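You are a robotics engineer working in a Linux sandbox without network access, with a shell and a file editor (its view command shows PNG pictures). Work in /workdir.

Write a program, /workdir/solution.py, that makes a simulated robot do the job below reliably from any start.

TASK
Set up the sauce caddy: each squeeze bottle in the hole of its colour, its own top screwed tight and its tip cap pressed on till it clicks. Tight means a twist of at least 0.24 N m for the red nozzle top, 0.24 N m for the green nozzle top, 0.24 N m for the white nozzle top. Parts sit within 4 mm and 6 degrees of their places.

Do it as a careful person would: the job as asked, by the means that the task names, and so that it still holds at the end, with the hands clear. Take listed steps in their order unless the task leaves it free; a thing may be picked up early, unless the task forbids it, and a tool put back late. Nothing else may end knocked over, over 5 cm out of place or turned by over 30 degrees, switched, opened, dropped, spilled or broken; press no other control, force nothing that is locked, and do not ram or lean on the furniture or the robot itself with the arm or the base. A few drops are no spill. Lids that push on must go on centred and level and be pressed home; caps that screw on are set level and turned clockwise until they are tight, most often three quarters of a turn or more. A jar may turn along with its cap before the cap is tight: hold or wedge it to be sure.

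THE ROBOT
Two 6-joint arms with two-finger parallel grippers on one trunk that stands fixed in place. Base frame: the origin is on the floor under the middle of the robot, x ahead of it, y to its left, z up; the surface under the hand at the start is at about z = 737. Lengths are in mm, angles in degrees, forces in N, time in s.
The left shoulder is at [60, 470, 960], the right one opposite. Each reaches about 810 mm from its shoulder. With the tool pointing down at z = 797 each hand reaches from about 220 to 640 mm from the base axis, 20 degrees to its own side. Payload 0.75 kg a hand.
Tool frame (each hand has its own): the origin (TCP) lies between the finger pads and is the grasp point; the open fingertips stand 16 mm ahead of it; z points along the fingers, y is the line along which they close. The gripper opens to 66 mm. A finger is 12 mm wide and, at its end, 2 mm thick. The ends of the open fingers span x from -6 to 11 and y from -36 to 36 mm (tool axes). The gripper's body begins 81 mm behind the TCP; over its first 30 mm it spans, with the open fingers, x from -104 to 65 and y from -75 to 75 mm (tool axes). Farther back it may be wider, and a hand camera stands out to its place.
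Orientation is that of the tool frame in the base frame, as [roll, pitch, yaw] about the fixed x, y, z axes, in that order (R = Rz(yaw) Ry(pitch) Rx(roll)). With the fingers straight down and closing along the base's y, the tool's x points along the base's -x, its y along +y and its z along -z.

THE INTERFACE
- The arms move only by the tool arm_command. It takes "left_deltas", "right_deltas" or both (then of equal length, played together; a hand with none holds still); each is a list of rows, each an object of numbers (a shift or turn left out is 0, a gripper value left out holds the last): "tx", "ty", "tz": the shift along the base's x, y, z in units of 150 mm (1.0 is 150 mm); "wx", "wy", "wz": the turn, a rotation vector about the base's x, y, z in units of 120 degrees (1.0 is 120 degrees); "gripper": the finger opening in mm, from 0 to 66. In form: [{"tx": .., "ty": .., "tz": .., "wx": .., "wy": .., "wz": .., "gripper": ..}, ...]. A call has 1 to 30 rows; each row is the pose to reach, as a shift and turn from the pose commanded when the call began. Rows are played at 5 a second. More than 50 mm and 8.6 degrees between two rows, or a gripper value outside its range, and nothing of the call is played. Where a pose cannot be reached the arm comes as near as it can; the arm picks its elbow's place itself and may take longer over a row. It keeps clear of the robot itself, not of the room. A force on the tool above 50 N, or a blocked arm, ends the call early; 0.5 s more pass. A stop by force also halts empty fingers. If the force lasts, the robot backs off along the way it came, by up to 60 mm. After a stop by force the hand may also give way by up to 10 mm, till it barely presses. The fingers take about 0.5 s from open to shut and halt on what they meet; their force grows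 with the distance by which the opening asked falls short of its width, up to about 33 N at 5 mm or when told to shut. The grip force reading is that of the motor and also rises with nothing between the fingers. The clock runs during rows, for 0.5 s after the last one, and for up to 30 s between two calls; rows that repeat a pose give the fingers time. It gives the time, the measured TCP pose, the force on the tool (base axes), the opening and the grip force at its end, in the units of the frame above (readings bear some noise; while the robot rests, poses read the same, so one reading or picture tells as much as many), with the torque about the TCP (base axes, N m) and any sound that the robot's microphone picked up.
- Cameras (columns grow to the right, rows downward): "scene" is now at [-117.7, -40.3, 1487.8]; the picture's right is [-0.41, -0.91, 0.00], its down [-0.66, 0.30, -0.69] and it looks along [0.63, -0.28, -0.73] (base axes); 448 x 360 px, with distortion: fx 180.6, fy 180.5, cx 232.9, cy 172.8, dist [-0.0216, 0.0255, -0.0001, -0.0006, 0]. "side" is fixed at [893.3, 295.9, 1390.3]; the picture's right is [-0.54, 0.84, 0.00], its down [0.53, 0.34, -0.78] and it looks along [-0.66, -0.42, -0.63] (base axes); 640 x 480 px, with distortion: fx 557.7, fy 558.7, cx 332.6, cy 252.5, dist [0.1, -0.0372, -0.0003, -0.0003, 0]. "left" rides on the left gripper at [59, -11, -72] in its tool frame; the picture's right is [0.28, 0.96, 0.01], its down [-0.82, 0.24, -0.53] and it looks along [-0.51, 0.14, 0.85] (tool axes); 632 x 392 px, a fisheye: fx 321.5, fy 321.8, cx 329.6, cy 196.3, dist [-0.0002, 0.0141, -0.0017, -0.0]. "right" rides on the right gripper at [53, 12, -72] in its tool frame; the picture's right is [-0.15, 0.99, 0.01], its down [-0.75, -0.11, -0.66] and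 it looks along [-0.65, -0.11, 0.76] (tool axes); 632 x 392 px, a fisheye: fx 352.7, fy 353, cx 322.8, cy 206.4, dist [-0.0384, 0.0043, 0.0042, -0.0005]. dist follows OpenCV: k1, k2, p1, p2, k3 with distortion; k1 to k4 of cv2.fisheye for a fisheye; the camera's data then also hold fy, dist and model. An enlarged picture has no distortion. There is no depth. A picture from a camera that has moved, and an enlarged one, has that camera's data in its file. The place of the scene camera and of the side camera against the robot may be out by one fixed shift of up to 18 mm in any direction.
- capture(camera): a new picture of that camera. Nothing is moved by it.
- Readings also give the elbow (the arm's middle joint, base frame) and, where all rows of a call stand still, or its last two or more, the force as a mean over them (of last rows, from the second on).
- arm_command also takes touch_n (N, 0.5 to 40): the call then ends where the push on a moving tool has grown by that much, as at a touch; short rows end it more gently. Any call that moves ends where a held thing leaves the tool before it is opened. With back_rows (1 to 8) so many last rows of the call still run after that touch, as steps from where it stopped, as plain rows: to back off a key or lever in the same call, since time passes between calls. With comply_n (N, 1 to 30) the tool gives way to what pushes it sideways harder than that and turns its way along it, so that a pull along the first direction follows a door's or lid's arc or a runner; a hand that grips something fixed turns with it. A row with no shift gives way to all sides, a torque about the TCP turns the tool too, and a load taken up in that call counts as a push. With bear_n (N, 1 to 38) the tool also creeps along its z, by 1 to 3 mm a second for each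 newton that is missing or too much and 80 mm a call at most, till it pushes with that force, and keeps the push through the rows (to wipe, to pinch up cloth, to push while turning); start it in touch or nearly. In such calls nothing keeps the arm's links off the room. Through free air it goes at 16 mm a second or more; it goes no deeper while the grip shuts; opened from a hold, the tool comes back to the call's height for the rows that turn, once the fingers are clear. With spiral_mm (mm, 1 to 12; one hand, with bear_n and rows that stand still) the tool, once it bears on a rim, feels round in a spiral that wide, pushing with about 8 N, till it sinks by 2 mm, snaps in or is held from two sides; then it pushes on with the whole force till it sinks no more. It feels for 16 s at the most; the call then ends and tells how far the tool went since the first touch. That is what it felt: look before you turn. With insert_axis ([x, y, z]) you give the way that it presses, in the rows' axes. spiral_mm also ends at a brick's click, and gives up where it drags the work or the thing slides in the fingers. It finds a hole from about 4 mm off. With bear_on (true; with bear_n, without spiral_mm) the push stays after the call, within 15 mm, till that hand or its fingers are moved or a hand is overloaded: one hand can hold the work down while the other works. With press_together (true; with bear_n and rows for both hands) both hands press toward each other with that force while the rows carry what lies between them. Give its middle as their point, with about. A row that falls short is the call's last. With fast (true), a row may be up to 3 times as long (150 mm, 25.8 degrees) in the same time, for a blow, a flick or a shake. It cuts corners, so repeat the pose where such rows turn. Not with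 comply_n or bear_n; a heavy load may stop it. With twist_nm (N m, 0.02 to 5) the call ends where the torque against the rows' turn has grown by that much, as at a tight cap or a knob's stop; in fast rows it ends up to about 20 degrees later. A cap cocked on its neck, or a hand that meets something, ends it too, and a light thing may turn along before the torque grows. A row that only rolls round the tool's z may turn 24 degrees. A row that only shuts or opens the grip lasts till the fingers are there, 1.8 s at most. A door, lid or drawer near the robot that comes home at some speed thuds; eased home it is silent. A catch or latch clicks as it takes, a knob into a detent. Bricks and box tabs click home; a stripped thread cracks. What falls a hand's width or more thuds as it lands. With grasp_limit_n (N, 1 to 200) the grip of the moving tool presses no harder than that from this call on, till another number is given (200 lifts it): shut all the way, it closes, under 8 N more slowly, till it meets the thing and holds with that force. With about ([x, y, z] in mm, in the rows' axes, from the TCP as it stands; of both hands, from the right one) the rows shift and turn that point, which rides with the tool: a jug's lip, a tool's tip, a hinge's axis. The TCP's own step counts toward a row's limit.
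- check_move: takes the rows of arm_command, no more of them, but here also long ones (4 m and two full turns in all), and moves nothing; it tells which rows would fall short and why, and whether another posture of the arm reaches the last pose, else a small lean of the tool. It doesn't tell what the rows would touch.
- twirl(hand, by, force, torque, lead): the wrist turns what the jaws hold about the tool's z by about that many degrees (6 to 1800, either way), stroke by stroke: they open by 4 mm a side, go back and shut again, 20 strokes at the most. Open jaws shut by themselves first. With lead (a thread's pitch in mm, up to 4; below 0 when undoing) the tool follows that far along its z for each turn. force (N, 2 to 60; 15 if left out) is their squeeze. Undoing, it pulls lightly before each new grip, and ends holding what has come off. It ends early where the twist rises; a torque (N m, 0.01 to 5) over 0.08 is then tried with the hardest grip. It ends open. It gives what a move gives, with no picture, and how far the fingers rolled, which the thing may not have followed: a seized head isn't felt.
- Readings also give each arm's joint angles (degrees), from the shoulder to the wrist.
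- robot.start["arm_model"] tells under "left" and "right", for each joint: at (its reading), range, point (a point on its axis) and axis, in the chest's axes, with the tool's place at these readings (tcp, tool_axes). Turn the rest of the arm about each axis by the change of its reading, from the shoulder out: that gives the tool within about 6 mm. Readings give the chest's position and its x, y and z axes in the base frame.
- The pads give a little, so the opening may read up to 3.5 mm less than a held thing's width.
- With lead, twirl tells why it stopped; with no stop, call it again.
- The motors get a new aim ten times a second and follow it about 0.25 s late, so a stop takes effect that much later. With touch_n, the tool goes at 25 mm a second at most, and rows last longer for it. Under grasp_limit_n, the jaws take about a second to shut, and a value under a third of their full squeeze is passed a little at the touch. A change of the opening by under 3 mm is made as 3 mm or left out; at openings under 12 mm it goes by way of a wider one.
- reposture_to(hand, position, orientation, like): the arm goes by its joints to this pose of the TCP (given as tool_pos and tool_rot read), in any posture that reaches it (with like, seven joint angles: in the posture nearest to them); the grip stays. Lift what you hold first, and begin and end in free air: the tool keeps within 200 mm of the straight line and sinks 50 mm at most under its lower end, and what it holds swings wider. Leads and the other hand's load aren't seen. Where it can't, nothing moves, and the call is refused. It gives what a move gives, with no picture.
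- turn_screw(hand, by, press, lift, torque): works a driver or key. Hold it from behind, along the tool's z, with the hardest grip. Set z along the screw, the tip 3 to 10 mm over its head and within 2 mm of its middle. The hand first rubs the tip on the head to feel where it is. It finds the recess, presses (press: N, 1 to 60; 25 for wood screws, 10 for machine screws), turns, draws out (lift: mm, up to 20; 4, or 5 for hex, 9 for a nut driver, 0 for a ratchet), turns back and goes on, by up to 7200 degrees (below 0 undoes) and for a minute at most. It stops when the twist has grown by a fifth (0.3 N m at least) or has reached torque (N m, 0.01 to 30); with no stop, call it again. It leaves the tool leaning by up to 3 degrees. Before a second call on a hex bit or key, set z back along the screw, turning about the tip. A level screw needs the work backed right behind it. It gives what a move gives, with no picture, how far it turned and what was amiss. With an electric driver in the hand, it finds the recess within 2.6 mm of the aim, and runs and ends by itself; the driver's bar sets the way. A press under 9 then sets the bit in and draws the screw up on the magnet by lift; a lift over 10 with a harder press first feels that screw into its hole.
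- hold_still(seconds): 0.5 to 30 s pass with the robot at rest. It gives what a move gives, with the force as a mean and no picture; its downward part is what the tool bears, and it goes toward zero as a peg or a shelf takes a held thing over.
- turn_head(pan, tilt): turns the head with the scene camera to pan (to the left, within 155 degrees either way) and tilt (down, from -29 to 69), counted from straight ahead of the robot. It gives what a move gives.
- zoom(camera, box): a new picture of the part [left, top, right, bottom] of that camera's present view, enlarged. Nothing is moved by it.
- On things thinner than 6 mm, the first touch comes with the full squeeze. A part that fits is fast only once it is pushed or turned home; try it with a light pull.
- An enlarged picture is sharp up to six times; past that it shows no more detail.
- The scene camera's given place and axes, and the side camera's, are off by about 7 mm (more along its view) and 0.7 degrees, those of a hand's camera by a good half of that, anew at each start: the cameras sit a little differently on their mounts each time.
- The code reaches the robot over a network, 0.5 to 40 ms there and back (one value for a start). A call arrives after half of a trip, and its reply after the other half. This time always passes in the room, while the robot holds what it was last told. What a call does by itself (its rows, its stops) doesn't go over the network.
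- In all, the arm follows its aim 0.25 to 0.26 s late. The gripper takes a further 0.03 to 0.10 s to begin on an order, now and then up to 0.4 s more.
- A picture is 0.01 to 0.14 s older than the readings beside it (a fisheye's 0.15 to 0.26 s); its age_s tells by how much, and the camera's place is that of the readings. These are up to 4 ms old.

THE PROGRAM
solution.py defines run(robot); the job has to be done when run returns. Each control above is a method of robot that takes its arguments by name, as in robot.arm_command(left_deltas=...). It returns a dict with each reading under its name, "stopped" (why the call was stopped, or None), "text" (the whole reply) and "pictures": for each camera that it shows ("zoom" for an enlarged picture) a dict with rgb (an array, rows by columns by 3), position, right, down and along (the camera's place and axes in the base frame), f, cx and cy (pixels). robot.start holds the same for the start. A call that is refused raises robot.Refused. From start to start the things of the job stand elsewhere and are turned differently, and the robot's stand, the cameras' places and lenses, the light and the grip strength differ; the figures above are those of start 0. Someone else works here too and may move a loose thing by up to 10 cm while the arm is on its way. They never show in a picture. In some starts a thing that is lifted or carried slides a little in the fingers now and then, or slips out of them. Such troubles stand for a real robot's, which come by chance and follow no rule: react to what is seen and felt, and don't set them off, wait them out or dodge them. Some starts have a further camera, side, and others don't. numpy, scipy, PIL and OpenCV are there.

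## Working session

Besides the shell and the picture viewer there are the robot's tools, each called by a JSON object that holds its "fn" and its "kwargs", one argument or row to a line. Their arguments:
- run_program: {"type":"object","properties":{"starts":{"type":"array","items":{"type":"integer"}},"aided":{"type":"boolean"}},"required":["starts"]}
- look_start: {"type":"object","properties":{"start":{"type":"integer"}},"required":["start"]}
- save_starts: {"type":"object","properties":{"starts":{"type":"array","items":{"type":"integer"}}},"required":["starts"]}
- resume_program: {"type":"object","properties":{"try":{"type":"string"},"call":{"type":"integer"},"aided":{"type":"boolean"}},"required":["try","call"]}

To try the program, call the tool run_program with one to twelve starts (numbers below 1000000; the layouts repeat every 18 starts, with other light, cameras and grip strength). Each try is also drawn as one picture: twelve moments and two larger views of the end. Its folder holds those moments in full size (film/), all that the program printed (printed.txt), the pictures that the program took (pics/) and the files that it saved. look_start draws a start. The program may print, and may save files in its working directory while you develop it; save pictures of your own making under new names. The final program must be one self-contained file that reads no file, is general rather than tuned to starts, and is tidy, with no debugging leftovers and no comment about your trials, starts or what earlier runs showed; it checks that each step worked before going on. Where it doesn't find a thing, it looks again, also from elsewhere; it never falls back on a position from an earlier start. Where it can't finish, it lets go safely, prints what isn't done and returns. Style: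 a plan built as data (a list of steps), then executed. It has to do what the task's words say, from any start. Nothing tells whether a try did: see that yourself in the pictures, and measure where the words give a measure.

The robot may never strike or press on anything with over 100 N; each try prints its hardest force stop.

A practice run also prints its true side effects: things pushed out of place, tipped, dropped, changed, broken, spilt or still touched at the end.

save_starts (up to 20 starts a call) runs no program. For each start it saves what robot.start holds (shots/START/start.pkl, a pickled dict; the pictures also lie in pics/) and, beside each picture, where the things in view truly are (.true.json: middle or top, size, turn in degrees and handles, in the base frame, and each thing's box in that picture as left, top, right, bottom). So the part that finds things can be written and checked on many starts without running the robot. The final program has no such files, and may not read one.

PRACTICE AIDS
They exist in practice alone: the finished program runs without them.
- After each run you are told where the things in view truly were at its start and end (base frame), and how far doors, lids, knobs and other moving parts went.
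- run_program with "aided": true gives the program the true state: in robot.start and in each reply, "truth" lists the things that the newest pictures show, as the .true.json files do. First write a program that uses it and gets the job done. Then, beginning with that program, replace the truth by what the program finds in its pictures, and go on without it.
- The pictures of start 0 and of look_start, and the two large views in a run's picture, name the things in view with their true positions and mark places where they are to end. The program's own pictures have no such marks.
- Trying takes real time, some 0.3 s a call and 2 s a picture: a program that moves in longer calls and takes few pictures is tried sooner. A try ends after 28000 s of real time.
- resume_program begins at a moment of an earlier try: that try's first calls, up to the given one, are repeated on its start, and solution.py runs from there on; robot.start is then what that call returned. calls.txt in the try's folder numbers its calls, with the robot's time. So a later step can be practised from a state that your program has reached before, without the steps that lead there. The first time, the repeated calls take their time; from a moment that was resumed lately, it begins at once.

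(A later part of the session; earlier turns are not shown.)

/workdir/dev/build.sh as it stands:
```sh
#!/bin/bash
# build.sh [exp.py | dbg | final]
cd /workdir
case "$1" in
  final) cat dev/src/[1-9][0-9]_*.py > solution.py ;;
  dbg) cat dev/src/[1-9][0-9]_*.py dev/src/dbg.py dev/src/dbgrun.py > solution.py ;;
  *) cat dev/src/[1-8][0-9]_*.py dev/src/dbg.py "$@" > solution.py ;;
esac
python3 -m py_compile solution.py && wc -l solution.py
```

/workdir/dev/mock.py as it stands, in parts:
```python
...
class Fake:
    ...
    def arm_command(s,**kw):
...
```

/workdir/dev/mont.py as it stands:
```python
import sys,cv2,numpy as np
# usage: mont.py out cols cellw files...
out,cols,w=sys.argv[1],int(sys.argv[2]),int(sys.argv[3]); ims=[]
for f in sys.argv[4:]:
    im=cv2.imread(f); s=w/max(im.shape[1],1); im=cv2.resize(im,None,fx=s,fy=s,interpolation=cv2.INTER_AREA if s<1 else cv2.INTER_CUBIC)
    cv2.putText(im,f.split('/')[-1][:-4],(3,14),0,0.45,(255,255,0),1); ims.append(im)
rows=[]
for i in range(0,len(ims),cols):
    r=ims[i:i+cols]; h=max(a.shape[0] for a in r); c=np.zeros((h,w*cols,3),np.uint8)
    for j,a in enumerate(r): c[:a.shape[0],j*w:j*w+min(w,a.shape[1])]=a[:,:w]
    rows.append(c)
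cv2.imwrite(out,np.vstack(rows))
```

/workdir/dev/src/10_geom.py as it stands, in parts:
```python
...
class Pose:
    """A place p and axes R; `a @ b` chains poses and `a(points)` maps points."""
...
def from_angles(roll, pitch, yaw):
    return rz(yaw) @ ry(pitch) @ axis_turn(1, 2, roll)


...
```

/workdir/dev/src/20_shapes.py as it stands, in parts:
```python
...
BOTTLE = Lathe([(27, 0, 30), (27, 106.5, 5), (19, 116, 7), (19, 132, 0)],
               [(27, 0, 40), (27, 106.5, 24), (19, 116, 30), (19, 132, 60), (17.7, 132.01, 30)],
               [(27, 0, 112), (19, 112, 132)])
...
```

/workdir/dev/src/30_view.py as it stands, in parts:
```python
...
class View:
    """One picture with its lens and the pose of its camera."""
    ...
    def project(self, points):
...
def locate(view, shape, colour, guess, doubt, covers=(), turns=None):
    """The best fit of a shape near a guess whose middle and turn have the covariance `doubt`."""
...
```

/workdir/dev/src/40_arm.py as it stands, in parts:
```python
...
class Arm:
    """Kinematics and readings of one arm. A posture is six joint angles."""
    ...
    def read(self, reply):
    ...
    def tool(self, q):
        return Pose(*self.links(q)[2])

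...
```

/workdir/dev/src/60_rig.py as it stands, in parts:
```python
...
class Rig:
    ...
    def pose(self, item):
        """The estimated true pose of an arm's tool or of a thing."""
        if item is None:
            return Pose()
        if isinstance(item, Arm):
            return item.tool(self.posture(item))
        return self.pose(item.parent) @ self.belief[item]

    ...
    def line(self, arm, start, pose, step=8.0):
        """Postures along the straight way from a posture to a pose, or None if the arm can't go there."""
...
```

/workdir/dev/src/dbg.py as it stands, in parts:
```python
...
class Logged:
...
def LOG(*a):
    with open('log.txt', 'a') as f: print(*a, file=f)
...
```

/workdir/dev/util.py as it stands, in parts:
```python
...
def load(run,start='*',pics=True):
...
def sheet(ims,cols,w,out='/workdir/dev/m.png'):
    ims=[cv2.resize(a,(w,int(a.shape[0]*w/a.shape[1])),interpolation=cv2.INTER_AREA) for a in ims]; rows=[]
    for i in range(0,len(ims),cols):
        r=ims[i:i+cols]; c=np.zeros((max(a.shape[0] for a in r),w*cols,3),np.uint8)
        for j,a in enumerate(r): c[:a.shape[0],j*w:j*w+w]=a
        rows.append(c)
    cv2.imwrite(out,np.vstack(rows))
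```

```bash
cd /workdir; cut -c1-200 runs/012_start0/log.txt | tail -n +11
```

```text
    v009 #30 right red nozzle top ok 0.74 n202 s1.6 moved [ 1.7 -0.1  2.8  0.2  0.5 -0.1] d145 0.1s
pre red nozzle top est [351.3 -72.  771.3] axis [ 0.01 -0.    1.  ] true ([350.0, -72.0, 770.0], 0, -143.0)
gap [-2.76  0.12 -5.46 -0.3   0.38  0.14]
gap [-2.09 -0.76 -0.52 -0.12  0.16 -0.14]
closed #38 right p [353.6 -69.5 766.2] z [ 0.  0. -1.] F [3.0, 4.9, 0.0] T [0.04, -0.08, -0.02] g 44.7 13.0
    v010 #40 right red nozzle top ok 0.72 n158 s0.4 moved [ 0.7 -0.2 -0.2 -0.  -0.3 -0. ] d94 0.2s
inhand red nozzle top middle [ 3.02 -0.33 -4.86] axis [-0. -0. -1.]
lifted red nozzle top est [353.6 -71.9 831.6] axis [-0. -0.  1.] true ([351.0, -71.0, 831.0], 0, -143.0)
    v011 #44 left red squeeze bottle ok 0.79 n220 s1.3 moved [ 2.4 -1.6 -1.3 -0.4  0.3  0.1] d176 0.1s
pre red squeeze bottle est [532.  108.  812.2] axis [0. 0. 1.] true ([530.0, 109.0, 813.0], 0, -104.0)
gap [ 2.25 -1.32 -2.19 -0.06  0.01  0.17]
gap [ 1.46  1.29  0.62 -0.16 -0.12  0.41]
closed #51 left p [531.9 106.6 841.5] z [ 0.51 -0.39 -0.77] F [1.4, 0.1, 3.6] T [0.02, 0.15, -0.01] g 52.5 12.7
    v012 #52 left red squeeze bottle ok 0.80 n102 s1.0 moved [-1.5 -0.7  1.5 -0.1 -0.1  1.8] d105 0.1s
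inhand red squeeze bottle middle [19.01 -0.45 20.44] axis [-0.64  0.01 -0.77]
    v013 #55 left red squeeze bottle ok 0.76 n116 s0.3 moved [-0.   0.   0.1  0.  -0.  -0. ] d105 0.1s
inhand red squeeze bottle middle [18.99 -0.46 20.42] axis [-0.64  0.01 -0.77]
carried red squeeze bottle est [335.3 -70.7 903.7] axis [ 0. -0.  1.] true ([333.0, -71.0, 904.0], 0, -130.0)
down #57 left p [336.1 -72.3 840.2] z [ 0.3  -0.58 -0.76] F [1.6, -3.0, 4.1] T [0.29, 0.08, -0.02] g 52.5 13.1
    v014 #60 left red squeeze bottle ok 0.81 n220 s0.7 moved [-0.1 -0.  -1.   0.1  0.4  0.1] d172 0.1s
placed red squeeze bottle est [336.1 -72.3 811.7] axis [ 0. -0.  1.] true ([334.0, -73.0, 813.0], 0, -130.0)
    v015 #63 left red squeeze bottle ok 0.84 n154 s0.9 moved [ 0.7  0.3 -0.1 -0.2  0.1  0.2] d158 0.1s
pre red squeeze bottle est [336.  -72.2 811.7] axis [ 0. -0.  1.] true ([334.0, -73.0, 813.0], 0, -130.0)
gap [ 2.63 -2.87 -2.01  0.09  0.03  0.2 ]
gap [-0.18  0.14  0.59 -0.14 -0.15  0.02]
closed #68 left p [337.7 -72.6 812.3] z [ 0.45 -0.87 -0.21] F [-3.7, 5.9, 4.5] T [-0.31, -0.09, 0.03] g 50.7 19.5
    v016 #69 left red squeeze bottle ok 0.78 n62 s1.1 moved [ 1.1 -0.1  2.4  0.2  0.1  0. ] d97 0.1s
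inhand red squeeze bottle middle [-1.59 -0.35 -0.92] axis [-0.98  0.01 -0.21]
held red squeeze bottle est [337.1 -72.2 813.6] axis [ 0.01 -0.    1.  ] true ([335.0, -73.0, 813.0], 0, -130.0)
    v017 #72 right red squeeze bottle ok 0.76 n166 s0.8 moved [-0.1 -0.8 -0.4  0.1 -0.2  0.1] d235 0.2s
    v018 #73 right red nozzle top ok 0.70 n157 s2.5 moved [ 0.   0.3  0.2  0.3 -0.2  0. ] d95 0.1s
inhand red nozzle top middle [ 2.88 -0.24 -4.97] axis [ 0. -0. -1.]
above red squeeze bottle est [337.  -72.5 813.3] axis [ 0.   -0.01  1.  ] true ([335.0, -73.0, 813.0], 0, -130.0)
    v019 #77 right red squeeze bottle ok 0.76 n143 s0.9 moved [ 0.  -0.6  0.   0.   0.  -3.7] d194 0.1s
    v020 #78 right red nozzle top ok 0.69 n157 s1.3 moved [-0.1  0.1  0.2  0.1  0.  -0. ] d94 0.1s
rel [ -0.3   -0.14 136.4 ] [ 0. -0.  1.]
h 0 rel [  0.66  -0.17 133.  ] [-0. -0.  1.]
 #80 right p [339.5 -71.  898.9] z [ 0.    0.01 -1.  ] F [1.7, 1.6, 6.3] T [-0.24, 0.25, 0.06] g 44.4 15.6
h -3 rel [  0.76  -0.17 133.  ] [-0. -0.  1.]
 #81 right p [339.6 -71.  898.9] z [ 0.    0.01 -1.  ] F [2.3, 3.2, 8.4] T [-0.34, 0.26, 0.06] g 44.4 16.4
h -6 rel [ -0.14   0.48 125.62] [ 0. -0.  1.]
 #82 right p [338.8 -70.3 891.2] z [-0.    0.01 -1.  ] F [-1.4, -2.2, 5.8] T [-0.08, -0.07, -0.04] g 44.4 16.4
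h -9 rel [ -0.23   0.53 125.53] [-0. -0.  1.]
 #83 right p [339.  -70.1 891.2] z [ 0.    0.01 -1.  ] F [2.2, 0.3, 13.9] T [-0.3, 0.25, 0.03] g 44.1 14.9
h -12 rel [ -0.13   1.11 123.77] [-0.01 -0.01  1.  ]
 #84 right p [339.8 -69.4 889.6] z [ 0.01  0.01 -1.  ] F [1.8, 2.0, 18.0] T [-0.36, 0.17, 0.06] g 44.1 13.7
h -15 rel [ -0.06   1.21 123.9 ] [-0.01 -0.01  1.  ]
 #85 right p [341.1 -68.8 889.6] z [ 0.    0.01 -1.  ] F [-10.0, -13.3, 15.1] T [0.06, -0.24, 0.05] g 44.1 15.0
    v021 #86 right red nozzle top FAIL 0.58 n155 s7.5 moved [ 0.1  0.4  1.1  0.2 -0.3 -0. ] d94 0.1s
    v022 #87 right red squeeze bottle ok 0.73 n88 s2.3 moved [-0.3  0.3 -0.4 -0.5 -0.2  3.4] d166 0.1s
rel [  0.3    0.83 124.03] [-0.01 -0.02  1.  ]
set red nozzle top est [339.9 -71.6 894.6] axis [ 0.   -0.02  1.  ] true ([337.0, -71.0, 896.0], 1, -150.0)
 red squeeze bottle est [339.  -71.8 813.1] axis [ 0.01 -0.    1.  ] true ([336.0, -72.0, 813.0], 1, -130.0)
  #89 twirl None ['fingers rolled: 90.0', 'strokes: 2']
twirled #89 right p [342.6 -73.1 876.4] z [-0.01 -0.   -1.  ] F [1.3, 1.9, 4.2] T [-0.31, 0.12, 0.09] g 66.0 0.1
 #89 left p [340.8 -71.4 811.1] z [ 0.45 -0.87 -0.21] F [-2.1, 5.4, 4.1] T [-0.13, -0.08, 0.04] g 50.4 18.4
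 red nozzle top est [340.2 -71.6 881.5] axis [ 0.01 -0.    1.  ] true ([339.0, -71.0, 895.0], 1, 119.0)
 red squeeze bottle est [340.3 -71.1 812.8] axis [ 0.01 -0.01  1.  ] true ([338.0, -71.0, 813.0], 1, -130.0)
  #91 twirl None ['fingers rolled: 90.0', 'strokes: 5']
twirled #91 right p [339.3 -69.  886.8] z [-0.01 -0.02 -1.  ] F [-5.1, -5.9, -1.6] T [0.04, 0.05, -0.05] g 63.6 0.1
 #91 left p [340.9 -72.1 812.4] z [ 0.45 -0.87 -0.21] F [-1.9, 4.9, 3.6] T [-0.27, -0.14, 0.0] g 49.8 19.2
 red nozzle top est [338.  -66.3 891.8] axis [0.01 0.02 1.  ] true ([337.0, -68.0, 895.0], 1, 28.0)
 red squeeze bottle est [340.4 -71.8 814.1] axis [ 0. -0.  1.] true ([336.0, -69.0, 814.0], 1, -130.0)
  #93 twirl None ['fingers rolled: 90.0', 'strokes: 2']
twirled #93 right p [338.5 -68.2 888.2] z [-0.02 -0.02 -1.  ] F [-3.4, -5.0, -0.4] T [-0.15, 0.18, 0.0] g 65.7 0.1
 #93 left p [340.6 -72.5 812.9] z [ 0.45 -0.87 -0.21] F [-0.9, 2.5, 2.0] T [-0.25, -0.15, -0.03] g 49.8 19.2
 red nozzle top est [338.7 -65.2 893.2] axis [0.01 0.02 1.  ] true ([336.0, -68.0, 894.0], 1, -61.0)
 red squeeze bottle est [340.1 -72.2 814.6] axis [ 0. -0.  1.] true ([336.0, -70.0, 814.0], 1, -130.0)
  #95 twirl the force on the tool changed by as much as was asked; the commanded pose is now the measured one ['stopped: the force on the tool changed by as much as was asked; the commanded pose is no
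twirled #95 right p [339.  -69.4 894.8] z [-0.05 -0.04 -1.  ] F [-6.4, -8.9, -2.6] T [0.29, -0.14, -0.05] g 66.0 0.1
 #95 left p [337.1 -74.2 811.5] z [ 0.45 -0.87 -0.21] F [-0.1, 0.0, -1.0] T [-0.27, -0.15, -0.03] g 49.5 18.2
 red nozzle top est [339.2 -66.4 899.8] axis [0.04 0.04 1.  ] true ([334.0, -74.0, 892.0], 2, -122.0)
 red squeeze bottle est [336.6 -73.9 813.2] axis [ 0.   -0.01  1.  ] true ([333.0, -71.0, 813.0], 2, -130.0)
time_s: 267.2
left_tool_pos: [337.3, -72.1, 810.1]
left_tool_rot: [167.5, 77.1, 104.5]
left_force: [-0.1, 0.0, -1.0]
left_torque: [-0.27, -0.15, -0.03]
left_grip_width: 49.5
left_grip_force: 18.2
left_joint angles: [63.0, 48.6, 0.0, 101.5, 0.4, -47.5, -3.1]
left_elbow: [180.0, 234.0, 1114.0]
right_tool_pos: [336.8, -75.9, 899.7]
right_tool_rot: [-172.3, 0.4, 89.5]
right_force: [-6.4, -8.9, -2.6]
right_torque: [0.29, -0.14, -0.05]
right_grip_width: 66.0
right_grip_force: 0.1
right_joint angles: [52.5, 32.3, 0.0, 74.1, 6.0, 78.7, 141.5]
right_elbow: [187.8, -303.1, 1182.0]
chest position: [-0.1, -0.3, 960.0]
chest axes: [[1.0, 0.0, 0.0], [0.0, 1.0, 0.0], [0.0, 0.0, 1.0]]
head pan, tilt: [-24.3, 46.6]
stopped: the force on the tool changed by as much as was asked; the commanded pose is now the measured one
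fingers rolled: 60.0
strokes: 2
```

```bash
cd /workdir && cat > dev/a6.py <<'EOF'
exec(open('/workdir/dev/util.py').read())
L=load(12,pics=False)
for t in L[-1][2]['truth']:
    if 'red' in t['name']: print(t)
print([ (i,n,r.get('time_s')) for i,(n,kw,r) in enumerate(L) if i>84])
for t in L[0][2]['truth']:
    if 'cap' in t['name']: print(t)
for t in L[40][2]['truth']:
    if 'cap' in t['name']: print(t)
EOF
python3 dev/a6.py; cat runs/012_start0/printed.txt; cd runs/012_start0; python3 ../../dev/mont.py /workdir/dev/m2.png 3 520 s_hold_side.jpg s_set_side.jpg s_tw0_side.jpg s_tw1_side.jpg s_tw2_side.jpg s_tw3_side.jpg
```

```text
{'name': 'red squeeze bottle', 'centre': [333.0, -71.0, 813.0], 'size': [54.0, 54.0, 132.0], 'yaw': -130.0, 'tilt': 2, 'foot_top_z': [746.0, 881.0]}
{'name': 'red nozzle top', 'centre': [334.0, -74.0, 892.0], 'size': [46.0, 46.0, 47.0], 'yaw': -122.0, 'tilt': 2, 'foot_top_z': [868.0, 917.0]}
[(85, 'arm_command', 152.2), (86, 'zoom', None), (87, 'zoom', None), (88, 'zoom', None), (89, 'twirl', 159.5), (90, 'zoom', None), (91, 'twirl', 201.8), (92, 'zoom', None), (93, 'twirl', 216.8), (94, 'zoom', None), (95, 'twirl', 267.2), (96, 'zoom', None)]
{'name': 'red tip cap', 'centre': [408.0, -294.0, 754.0], 'size': [14.0, 14.0, 19.0], 'yaw': 54.0, 'tilt': 90, 'foot_top_z': [747.0, 761.0]}
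{'name': 'green tip cap', 'centre': [321.0, -468.0, 754.0], 'size': [14.0, 14.0, 19.0], 'yaw': 103.0, 'tilt': 90, 'foot_top_z': [747.0, 761.0]}
{'name': 'white tip cap', 'centre': [297.0, -342.0, 754.0], 'size': [14.0, 14.0, 19.0], 'yaw': 141.0, 'tilt': 90, 'foot_top_z': [747.0, 761.0]}
{'name': 'red tip cap', 'centre': [409.0, -295.0, 753.0], 'size': [14.0, 14.0, 19.0], 'yaw': -33.0, 'tilt': 90, 'foot_top_z': [745.0, 762.0]}
{'name': 'green tip cap', 'centre': [322.0, -468.0, 753.0], 'size': [14.0, 14.0, 19.0], 'yaw': 16.0, 'tilt': 90, 'foot_top_z': [745.0, 762.0]}
{'name': 'white tip cap', 'centre': [298.0, -341.0, 753.0], 'size': [14.0, 14.0, 19.0], 'yaw': 53.0, 'tilt': 90, 'foot_top_z': [745.0, 762.0]}
```

View /workdir/dev/m2.png

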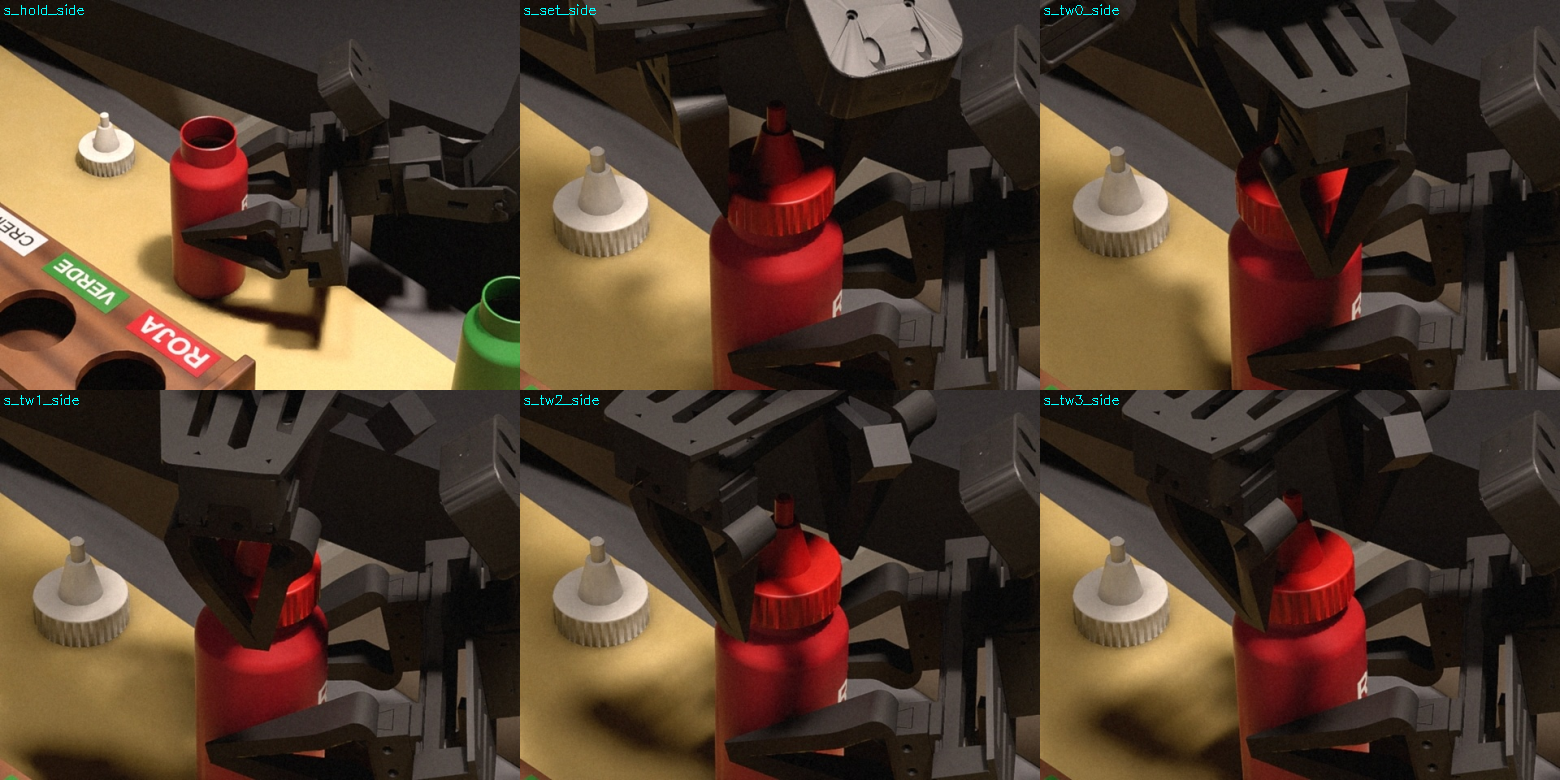

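```bash
cd /workdir && cat > dev/e8.py <<'EOF'
def run(robot):
    rb=Logged(robot)
    def cmd(steps,g=None,**kw):
        rows=[dict(zip(("tx","ty","tz","wx","wy","wz"),map(float,np.array(s,float)/np.repeat([150,120],3)))) for s in steps]
        if g is not None: rows[0]['gripper']=g
        r=rb.arm_command(right_deltas=rows,**kw); t=rb.truth; a,b=t.get('red nozzle top'),t.get('red squeeze bottle')
        LOG('t%.0f q5 %.1f'%(r['time_s'],r['right_joint angles'][6]),r['right_tool_pos'],'F',r['right_force'],'Tz',r['right_torque'][2],'LTz',r['left_torque'][2],'g',r['right_grip_width'],r['right_grip_force'],a and (a['centre'],a['yaw'],a['tilt']),b and (b['centre'],b['yaw'],b['tilt']))
        return r
    zax=lambda:from_angles(*rb.state['right_tool_rot'])[:,2]
    def roll(d,step=15,**kw):
        n=int(np.ceil(abs(d)/step)); z=zax(); return cmd([np.r_[0,0,0,z*d*(i+1)/n] for i in range(n)]+[np.r_[0,0,0,z*d]],**kw)
    cmd([[0,0,10,0,0,0]]*2)
    roll(90,twist_nm=.3)
    cmd([np.zeros(6)]*2,58); roll(-150,22); cmd([np.zeros(6)]*3,0,grasp_limit_n=25)
    roll(150,twist_nm=.3)
    cmd([np.zeros(6)]*2,58); roll(-150,22); cmd([np.zeros(6)]*3,0,grasp_limit_n=200)
    for k in range(22):
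        r=roll(10 if k<5 else 6,5)
        if 'crack' in r['text']: break
EOF
dev/build.sh dev/e8.py
```

```text
1043 solution.py
```

{"fn": "resume_program", "kwargs": {
  "try": "012_start0",
  "call": 85,
  "aided": true
}}

```text
start 0: the program ran to its end; ended at 192 s after 31 calls; force stops 0; side effects: sauce red is still touched; sauce red top is still touched; picture: runs/013_start0/film.png
truly, at the start (base frame, mm): wooden sauce caddy middle [468.0, -115.0, 780.0], turned -99.0 degrees; red squeeze bottle middle [530.0, 109.0, 813.0], turned -104.0 degrees; green squeeze bottle middle [370.0, 162.0, 813.0], turned -96.0 degrees; white squeeze bottle middle [612.0, 82.0, 813.0], turned 138.0 degrees; red nozzle top middle [350.0, -72.0, 770.0], turned -143.0 degrees; red tip cap middle [408.0, -294.0, 754.0], turned 54.0 degrees; green nozzle top middle [391.0, -493.0, 770.0], turned -129.0 degrees; green tip cap middle [321.0, -468.0, 754.0], turned 103.0 degrees; white nozzle top middle [266.0, -218.0, 770.0], turned 95.0 degrees; white tip cap middle [297.0, -342.0, 754.0], turned 141.0 degrees; yellow drying board middle [415.0, -99.0, 742.0], turned -104.0 degrees; sauce caddy leaflet middle [680.0, -240.0, 869.0], turned -104.0 degrees
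truly, at the end (base frame, mm): wooden sauce caddy middle [468.0, -115.0, 780.0], turned -99.0 degrees; red squeeze bottle middle [334.0, -73.0, 815.0], turned -130.0 degrees; green squeeze bottle middle [370.0, 162.0, 813.0], turned -96.0 degrees; white squeeze bottle middle [612.0, 82.0, 813.0], turned 138.0 degrees; red nozzle top middle [334.0, -62.0, 893.0], turned 180.0 degrees; red tip cap middle [409.0, -295.0, 753.0], turned -33.0 degrees; green nozzle top middle [391.0, -493.0, 770.0], turned -129.0 degrees; green tip cap middle [322.0, -468.0, 753.0], turned 16.0 degrees; white nozzle top middle [266.0, -218.0, 770.0], turned 95.0 degrees; white tip cap middle [298.0, -341.0, 753.0], turned 53.0 degrees; yellow drying board middle [415.0, -99.0, 742.0], turned -104.0 degrees; sauce caddy leaflet middle [680.0, -240.0, 869.0], turned -104.0 degrees
```

```bash
cd /workdir; cut -c1-220 runs/013*/log.txt
```

```text
t153 q5 -6.0 [339.4, -75.9, 893.8] F [-7.4, -9.3, 5.0] Tz 0.03 LTz -0.04 g 44.1 13.9 ([337.0, -71.0, 896.0], -150.0, 1) ([336.0, -72.0, 813.0], -130.0, 1)
t155 q5 83.9 [342.0, -79.1, 892.5] F [2.6, -1.2, 8.9] Tz 0.07 LTz -0.06 g 44.1 14.7 ([339.0, -70.0, 894.0], 119.0, 1) ([338.0, -71.0, 813.0], -130.0, 1)
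t156 q5 84.5 [340.7, -77.6, 890.7] F [0.9, 1.1, 3.6] Tz 0.06 LTz 0.07 g 57.9 0.1 ([339.0, -70.0, 894.0], 119.0, 1) ([338.0, -71.0, 813.0], -130.0, 1)
t158 q5 -65.1 [339.1, -78.3, 885.9] F [-2.7, -5.4, 0.3] Tz -0.02 LTz 0.05 g 57.9 0.1 ([338.0, -71.0, 894.0], 119.0, 0) ([337.0, -71.0, 813.0], -130.0, 0)
t160 q5 -65.1 [338.8, -78.1, 885.9] F [-1.3, -1.7, 2.7] Tz 0.02 LTz 0.04 g 44.1 22.5 ([338.0, -71.0, 894.0], 119.0, 0) ([337.0, -71.0, 813.0], -130.0, 0)
t162 q5 84.5 [337.0, -75.1, 885.7] F [-9.8, -10.3, 0.1] Tz 0.0 LTz -0.07 g 44.1 22.5 ([336.0, -67.0, 894.0], -30.0, 3) ([337.0, -72.0, 814.0], -130.0, 3)
t164 q5 84.8 [337.9, -76.6, 885.8] F [-6.8, -8.2, -0.9] Tz -0.05 LTz 0.01 g 57.9 0.1 ([336.0, -68.0, 894.0], -30.0, 3) ([337.0, -72.0, 814.0], -130.0, 3)
t166 q5 -64.9 [339.2, -77.8, 886.5] F [-8.2, -11.9, -1.7] Tz -0.08 LTz 0.04 g 57.9 0.1 ([336.0, -68.0, 894.0], -30.0, 3) ([337.0, -72.0, 814.0], -130.0, 3)
t167 q5 -64.8 [339.1, -77.6, 886.4] F [1.6, 1.0, 3.5] Tz -0.02 LTz 0.08 g 44.1 33.1 ([337.0, -67.0, 894.0], -30.0, 3) ([338.0, -71.0, 814.0], -130.0, 3)
t168 q5 -55.2 [338.8, -77.5, 886.4] F [-4.9, -8.3, 0.5] Tz 0.03 LTz 0.08 g 44.1 32.6 ([337.0, -66.0, 894.0], -40.0, 3) ([338.0, -71.0, 814.0], -130.0, 3)
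t169 q5 -45.1 [338.3, -77.5, 886.6] F [-8.0, -11.0, -0.3] Tz -0.01 LTz 0.08 g 44.1 32.7 ([337.0, -66.0, 894.0], -50.0, 3) ([338.0, -71.0, 814.0], -130.0, 3)
t170 q5 -35.3 [337.9, -77.3, 886.4] F [-8.8, -11.5, 0.3] Tz -0.01 LTz 0.05 g 44.1 32.7 ([337.0, -66.0, 893.0], -60.0, 4) ([338.0, -71.0, 814.0], -129.0, 4)
t171 q5 -25.0 [336.9, -76.7, 886.3] F [-5.1, -4.4, 0.1] Tz -0.03 LTz 0.0 g 44.1 33.1 ([337.0, -66.0, 893.0], -70.0, 4) ([338.0, -71.0, 814.0], -129.0, 4)
t172 q5 -15.0 [335.9, -76.0, 886.1] F [-9.9, -10.9, -0.5] Tz 0.01 LTz -0.02 g 44.1 32.9 ([336.0, -65.0, 893.0], -80.0, 4) ([338.0, -71.0, 814.0], -129.0, 4)
t174 q5 -8.9 [335.6, -75.6, 886.2] F [-8.2, -10.0, -0.3] Tz 0.05 LTz -0.04 g 44.1 33.2 ([336.0, -65.0, 893.0], -86.0, 5) ([338.0, -71.0, 814.0], -129.0, 5)
t175 q5 -2.8 [335.3, -75.2, 886.2] F [-5.9, -4.3, 1.4] Tz 0.09 LTz -0.01 g 44.1 33.2 ([336.0, -64.0, 893.0], -92.0, 5) ([338.0, -71.0, 814.0], -130.0, 5)
t176 q5 3.2 [334.5, -74.8, 886.2] F [-6.4, -6.6, 1.3] Tz 0.04 LTz 0.04 g 44.1 32.5 ([336.0, -64.0, 893.0], -98.0, 5) ([338.0, -71.0, 814.0], -130.0, 5)
t177 q5 9.1 [334.4, -74.1, 886.3] F [-4.3, -1.5, 0.9] Tz 0.04 LTz 0.01 g 44.1 32.6 ([336.0, -63.0, 893.0], -103.0, 6) ([338.0, -71.0, 815.0], -130.0, 6)
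t178 q5 15.2 [333.9, -73.7, 886.3] F [-6.4, -2.7, -0.5] Tz 0.02 LTz 0.05 g 44.1 32.5 ([335.0, -63.0, 893.0], -109.0, 6) ([338.0, -71.0, 815.0], -130.0, 6)
t179 q5 21.1 [333.7, -73.2, 886.3] F [-7.7, -5.9, -0.1] Tz 0.01 LTz 0.02 g 44.1 32.8 ([335.0, -63.0, 893.0], -115.0, 6) ([338.0, -71.0, 815.0], -130.0, 6)
t180 q5 27.2 [332.9, -72.8, 886.3] F [-6.1, -3.0, -0.3] Tz 0.09 LTz 0.0 g 44.1 33.2 ([335.0, -63.0, 893.0], -121.0, 7) ([337.0, -71.0, 815.0], -130.0, 6)
t182 q5 33.5 [332.6, -72.4, 886.1] F [-10.0, -7.3, 0.2] Tz 0.05 LTz 0.0 g 44.1 32.7 ([334.0, -62.0, 893.0], -127.0, 7) ([337.0, -71.0, 815.0], -130.0, 7)
t183 q5 39.2 [332.8, -71.6, 886.3] F [-7.3, -2.3, 0.0] Tz 0.1 LTz -0.16 g 44.1 33.0 ([335.0, -62.0, 893.0], -133.0, 7) ([337.0, -71.0, 815.0], -130.0, 7)
t184 q5 45.0 [332.4, -71.4, 886.3] F [-7.4, -1.4, 0.4] Tz 0.1 LTz -0.02 g 44.1 33.0 ([334.0, -62.0, 893.0], -138.0, 7) ([337.0, -71.0, 815.0], -130.0, 7)
t185 q5 51.3 [332.2, -70.8, 886.1] F [-7.3, -0.2, 0.5] Tz 0.1 LTz -0.04 g 44.1 32.6 ([334.0, -62.0, 893.0], -145.0, 7) ([337.0, -72.0, 815.0], -130.0, 7)
t186 q5 57.3 [332.1, -70.4, 886.1] F [-3.1, 4.1, 0.3] Tz 0.14 LTz -0.07 g 44.1 32.5 ([334.0, -62.0, 893.0], -150.0, 8) ([337.0, -72.0, 815.0], -130.0, 8)
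t187 q5 63.1 [332.2, -69.9, 885.9] F [-11.0, -7.8, 0.6] Tz 0.02 LTz -0.03 g 44.1 33.1 ([334.0, -61.0, 893.0], -156.0, 8) ([336.0, -72.0, 815.0], -130.0, 8)
t188 q5 69.4 [332.3, -69.4, 885.9] F [-10.1, -5.4, -0.3] Tz 0.04 LTz -0.03 g 44.1 33.1 ([334.0, -61.0, 893.0], -162.0, 8) ([336.0, -72.0, 815.0], -130.0, 8)
t189 q5 75.5 [331.8, -69.4, 886.2] F [-7.9, -3.1, 0.0] Tz 0.03 LTz -0.03 g 44.1 32.4 ([334.0, -61.0, 893.0], -168.0, 8) ([335.0, -72.0, 815.0], -130.0, 8)
t190 q5 81.4 [331.8, -69.4, 886.2] F [-3.8, 4.3, 0.6] Tz 0.08 LTz 0.03 g 44.1 32.7 ([334.0, -62.0, 893.0], -174.0, 8) ([335.0, -73.0, 815.0], -130.0, 8)
t192 q5 87.4 [331.9, -69.4, 886.3] F [-5.6, 1.7, 0.0] Tz 0.06 LTz -0.07 g 43.8 32.2 ([334.0, -62.0, 893.0], 180.0, 8) ([334.0, -73.0, 815.0], -130.0, 8)
```

```bash
cd /workdir && cat > dev/a7.py <<'EOF'
exec(open('/workdir/dev/util.py').read())
L=load(12)
err={'left':np.array([-0.19,-0.09,-0.16,-0.08,-0.17,-2.69]),'right':np.array([2.19,0.2,0.13,-4.9,-2.09,5.52])}
BODY=[((-42, -76, -120), (30, 76, -81)), ((-112, -24, -138), (-42, 24, -92)), ((30, -26, -110), (68, 26, -62)),((-44, -48, -230), (44, 48, -118))]
ims=[]
for i,(n,kw,r) in enumerate(L):
    if n=='zoom' and kw['camera']=='side' and i in (70,88,92):
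        v=View(r['pictures']['zoom']); im=np.ascontiguousarray(np.clip((v.rgb[...,::-1]/255.)**.55*255,0,255).astype(np.uint8))
        # align by the bottle
        t=next(t for t in r['truth'] if t['name']=='red squeeze bottle'); P=Pose(np.array(t['centre'])+[2,0,-66])
        f=locate(v,BOTTLE,'red',P,np.diag([100,100,1,.01,.01,.01])); v.pose=v.pose+(P.p-f.pose.p); print(i,f.score,P.p-f.pose.p)
        for h in err:
            a=Arm(h,L[0][2]); a.read(r['state']); T=a.tool(a.q+err[h])
            boxes=list(BODY)
            for (lo,hi),col in zip(boxes,[(0,255,255),(255,0,255),(0,255,0),(255,128,0)]):
                c=np.array(list(product(*zip(lo,hi))),float)
                for p,q in product(range(8),repeat=2):
                    if p<q and (c[p]!=c[q]).sum()==1: u=v.project(T(c[[p,q]])).astype(int); cv2.line(im,tuple(u[0]),tuple(u[1]),col,1,cv2.LINE_AA)
            F=np.array([(x, y, z) for z, xs, ys in [(16, (-2, 9), (-0.3, 2.4)), (-12, (-12, 15), (2, 15)),(-35, (-20, 21), (4, 26)), (-62, (-28, 24), (6, 32))] for x in xs for y in ys], float)
            for s in(1,-1):
                for u in v.project(T((F+Y*a.opening/2)*[1,s,1])).astype(int): cv2.circle(im,tuple(u),2,(255,255,0),-1)
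        ims.append(im)
sheet(ims,2,780)
EOF
python3 dev/a7.py
```

```text
70 0.6217359049569009 [ 5.9   3.01 -1.08]
88 0.5047921038471376 [ 8.24  5.28 -1.24]
92 0.38691463699266465 [-14.43 -10.51   0.9 ]
```

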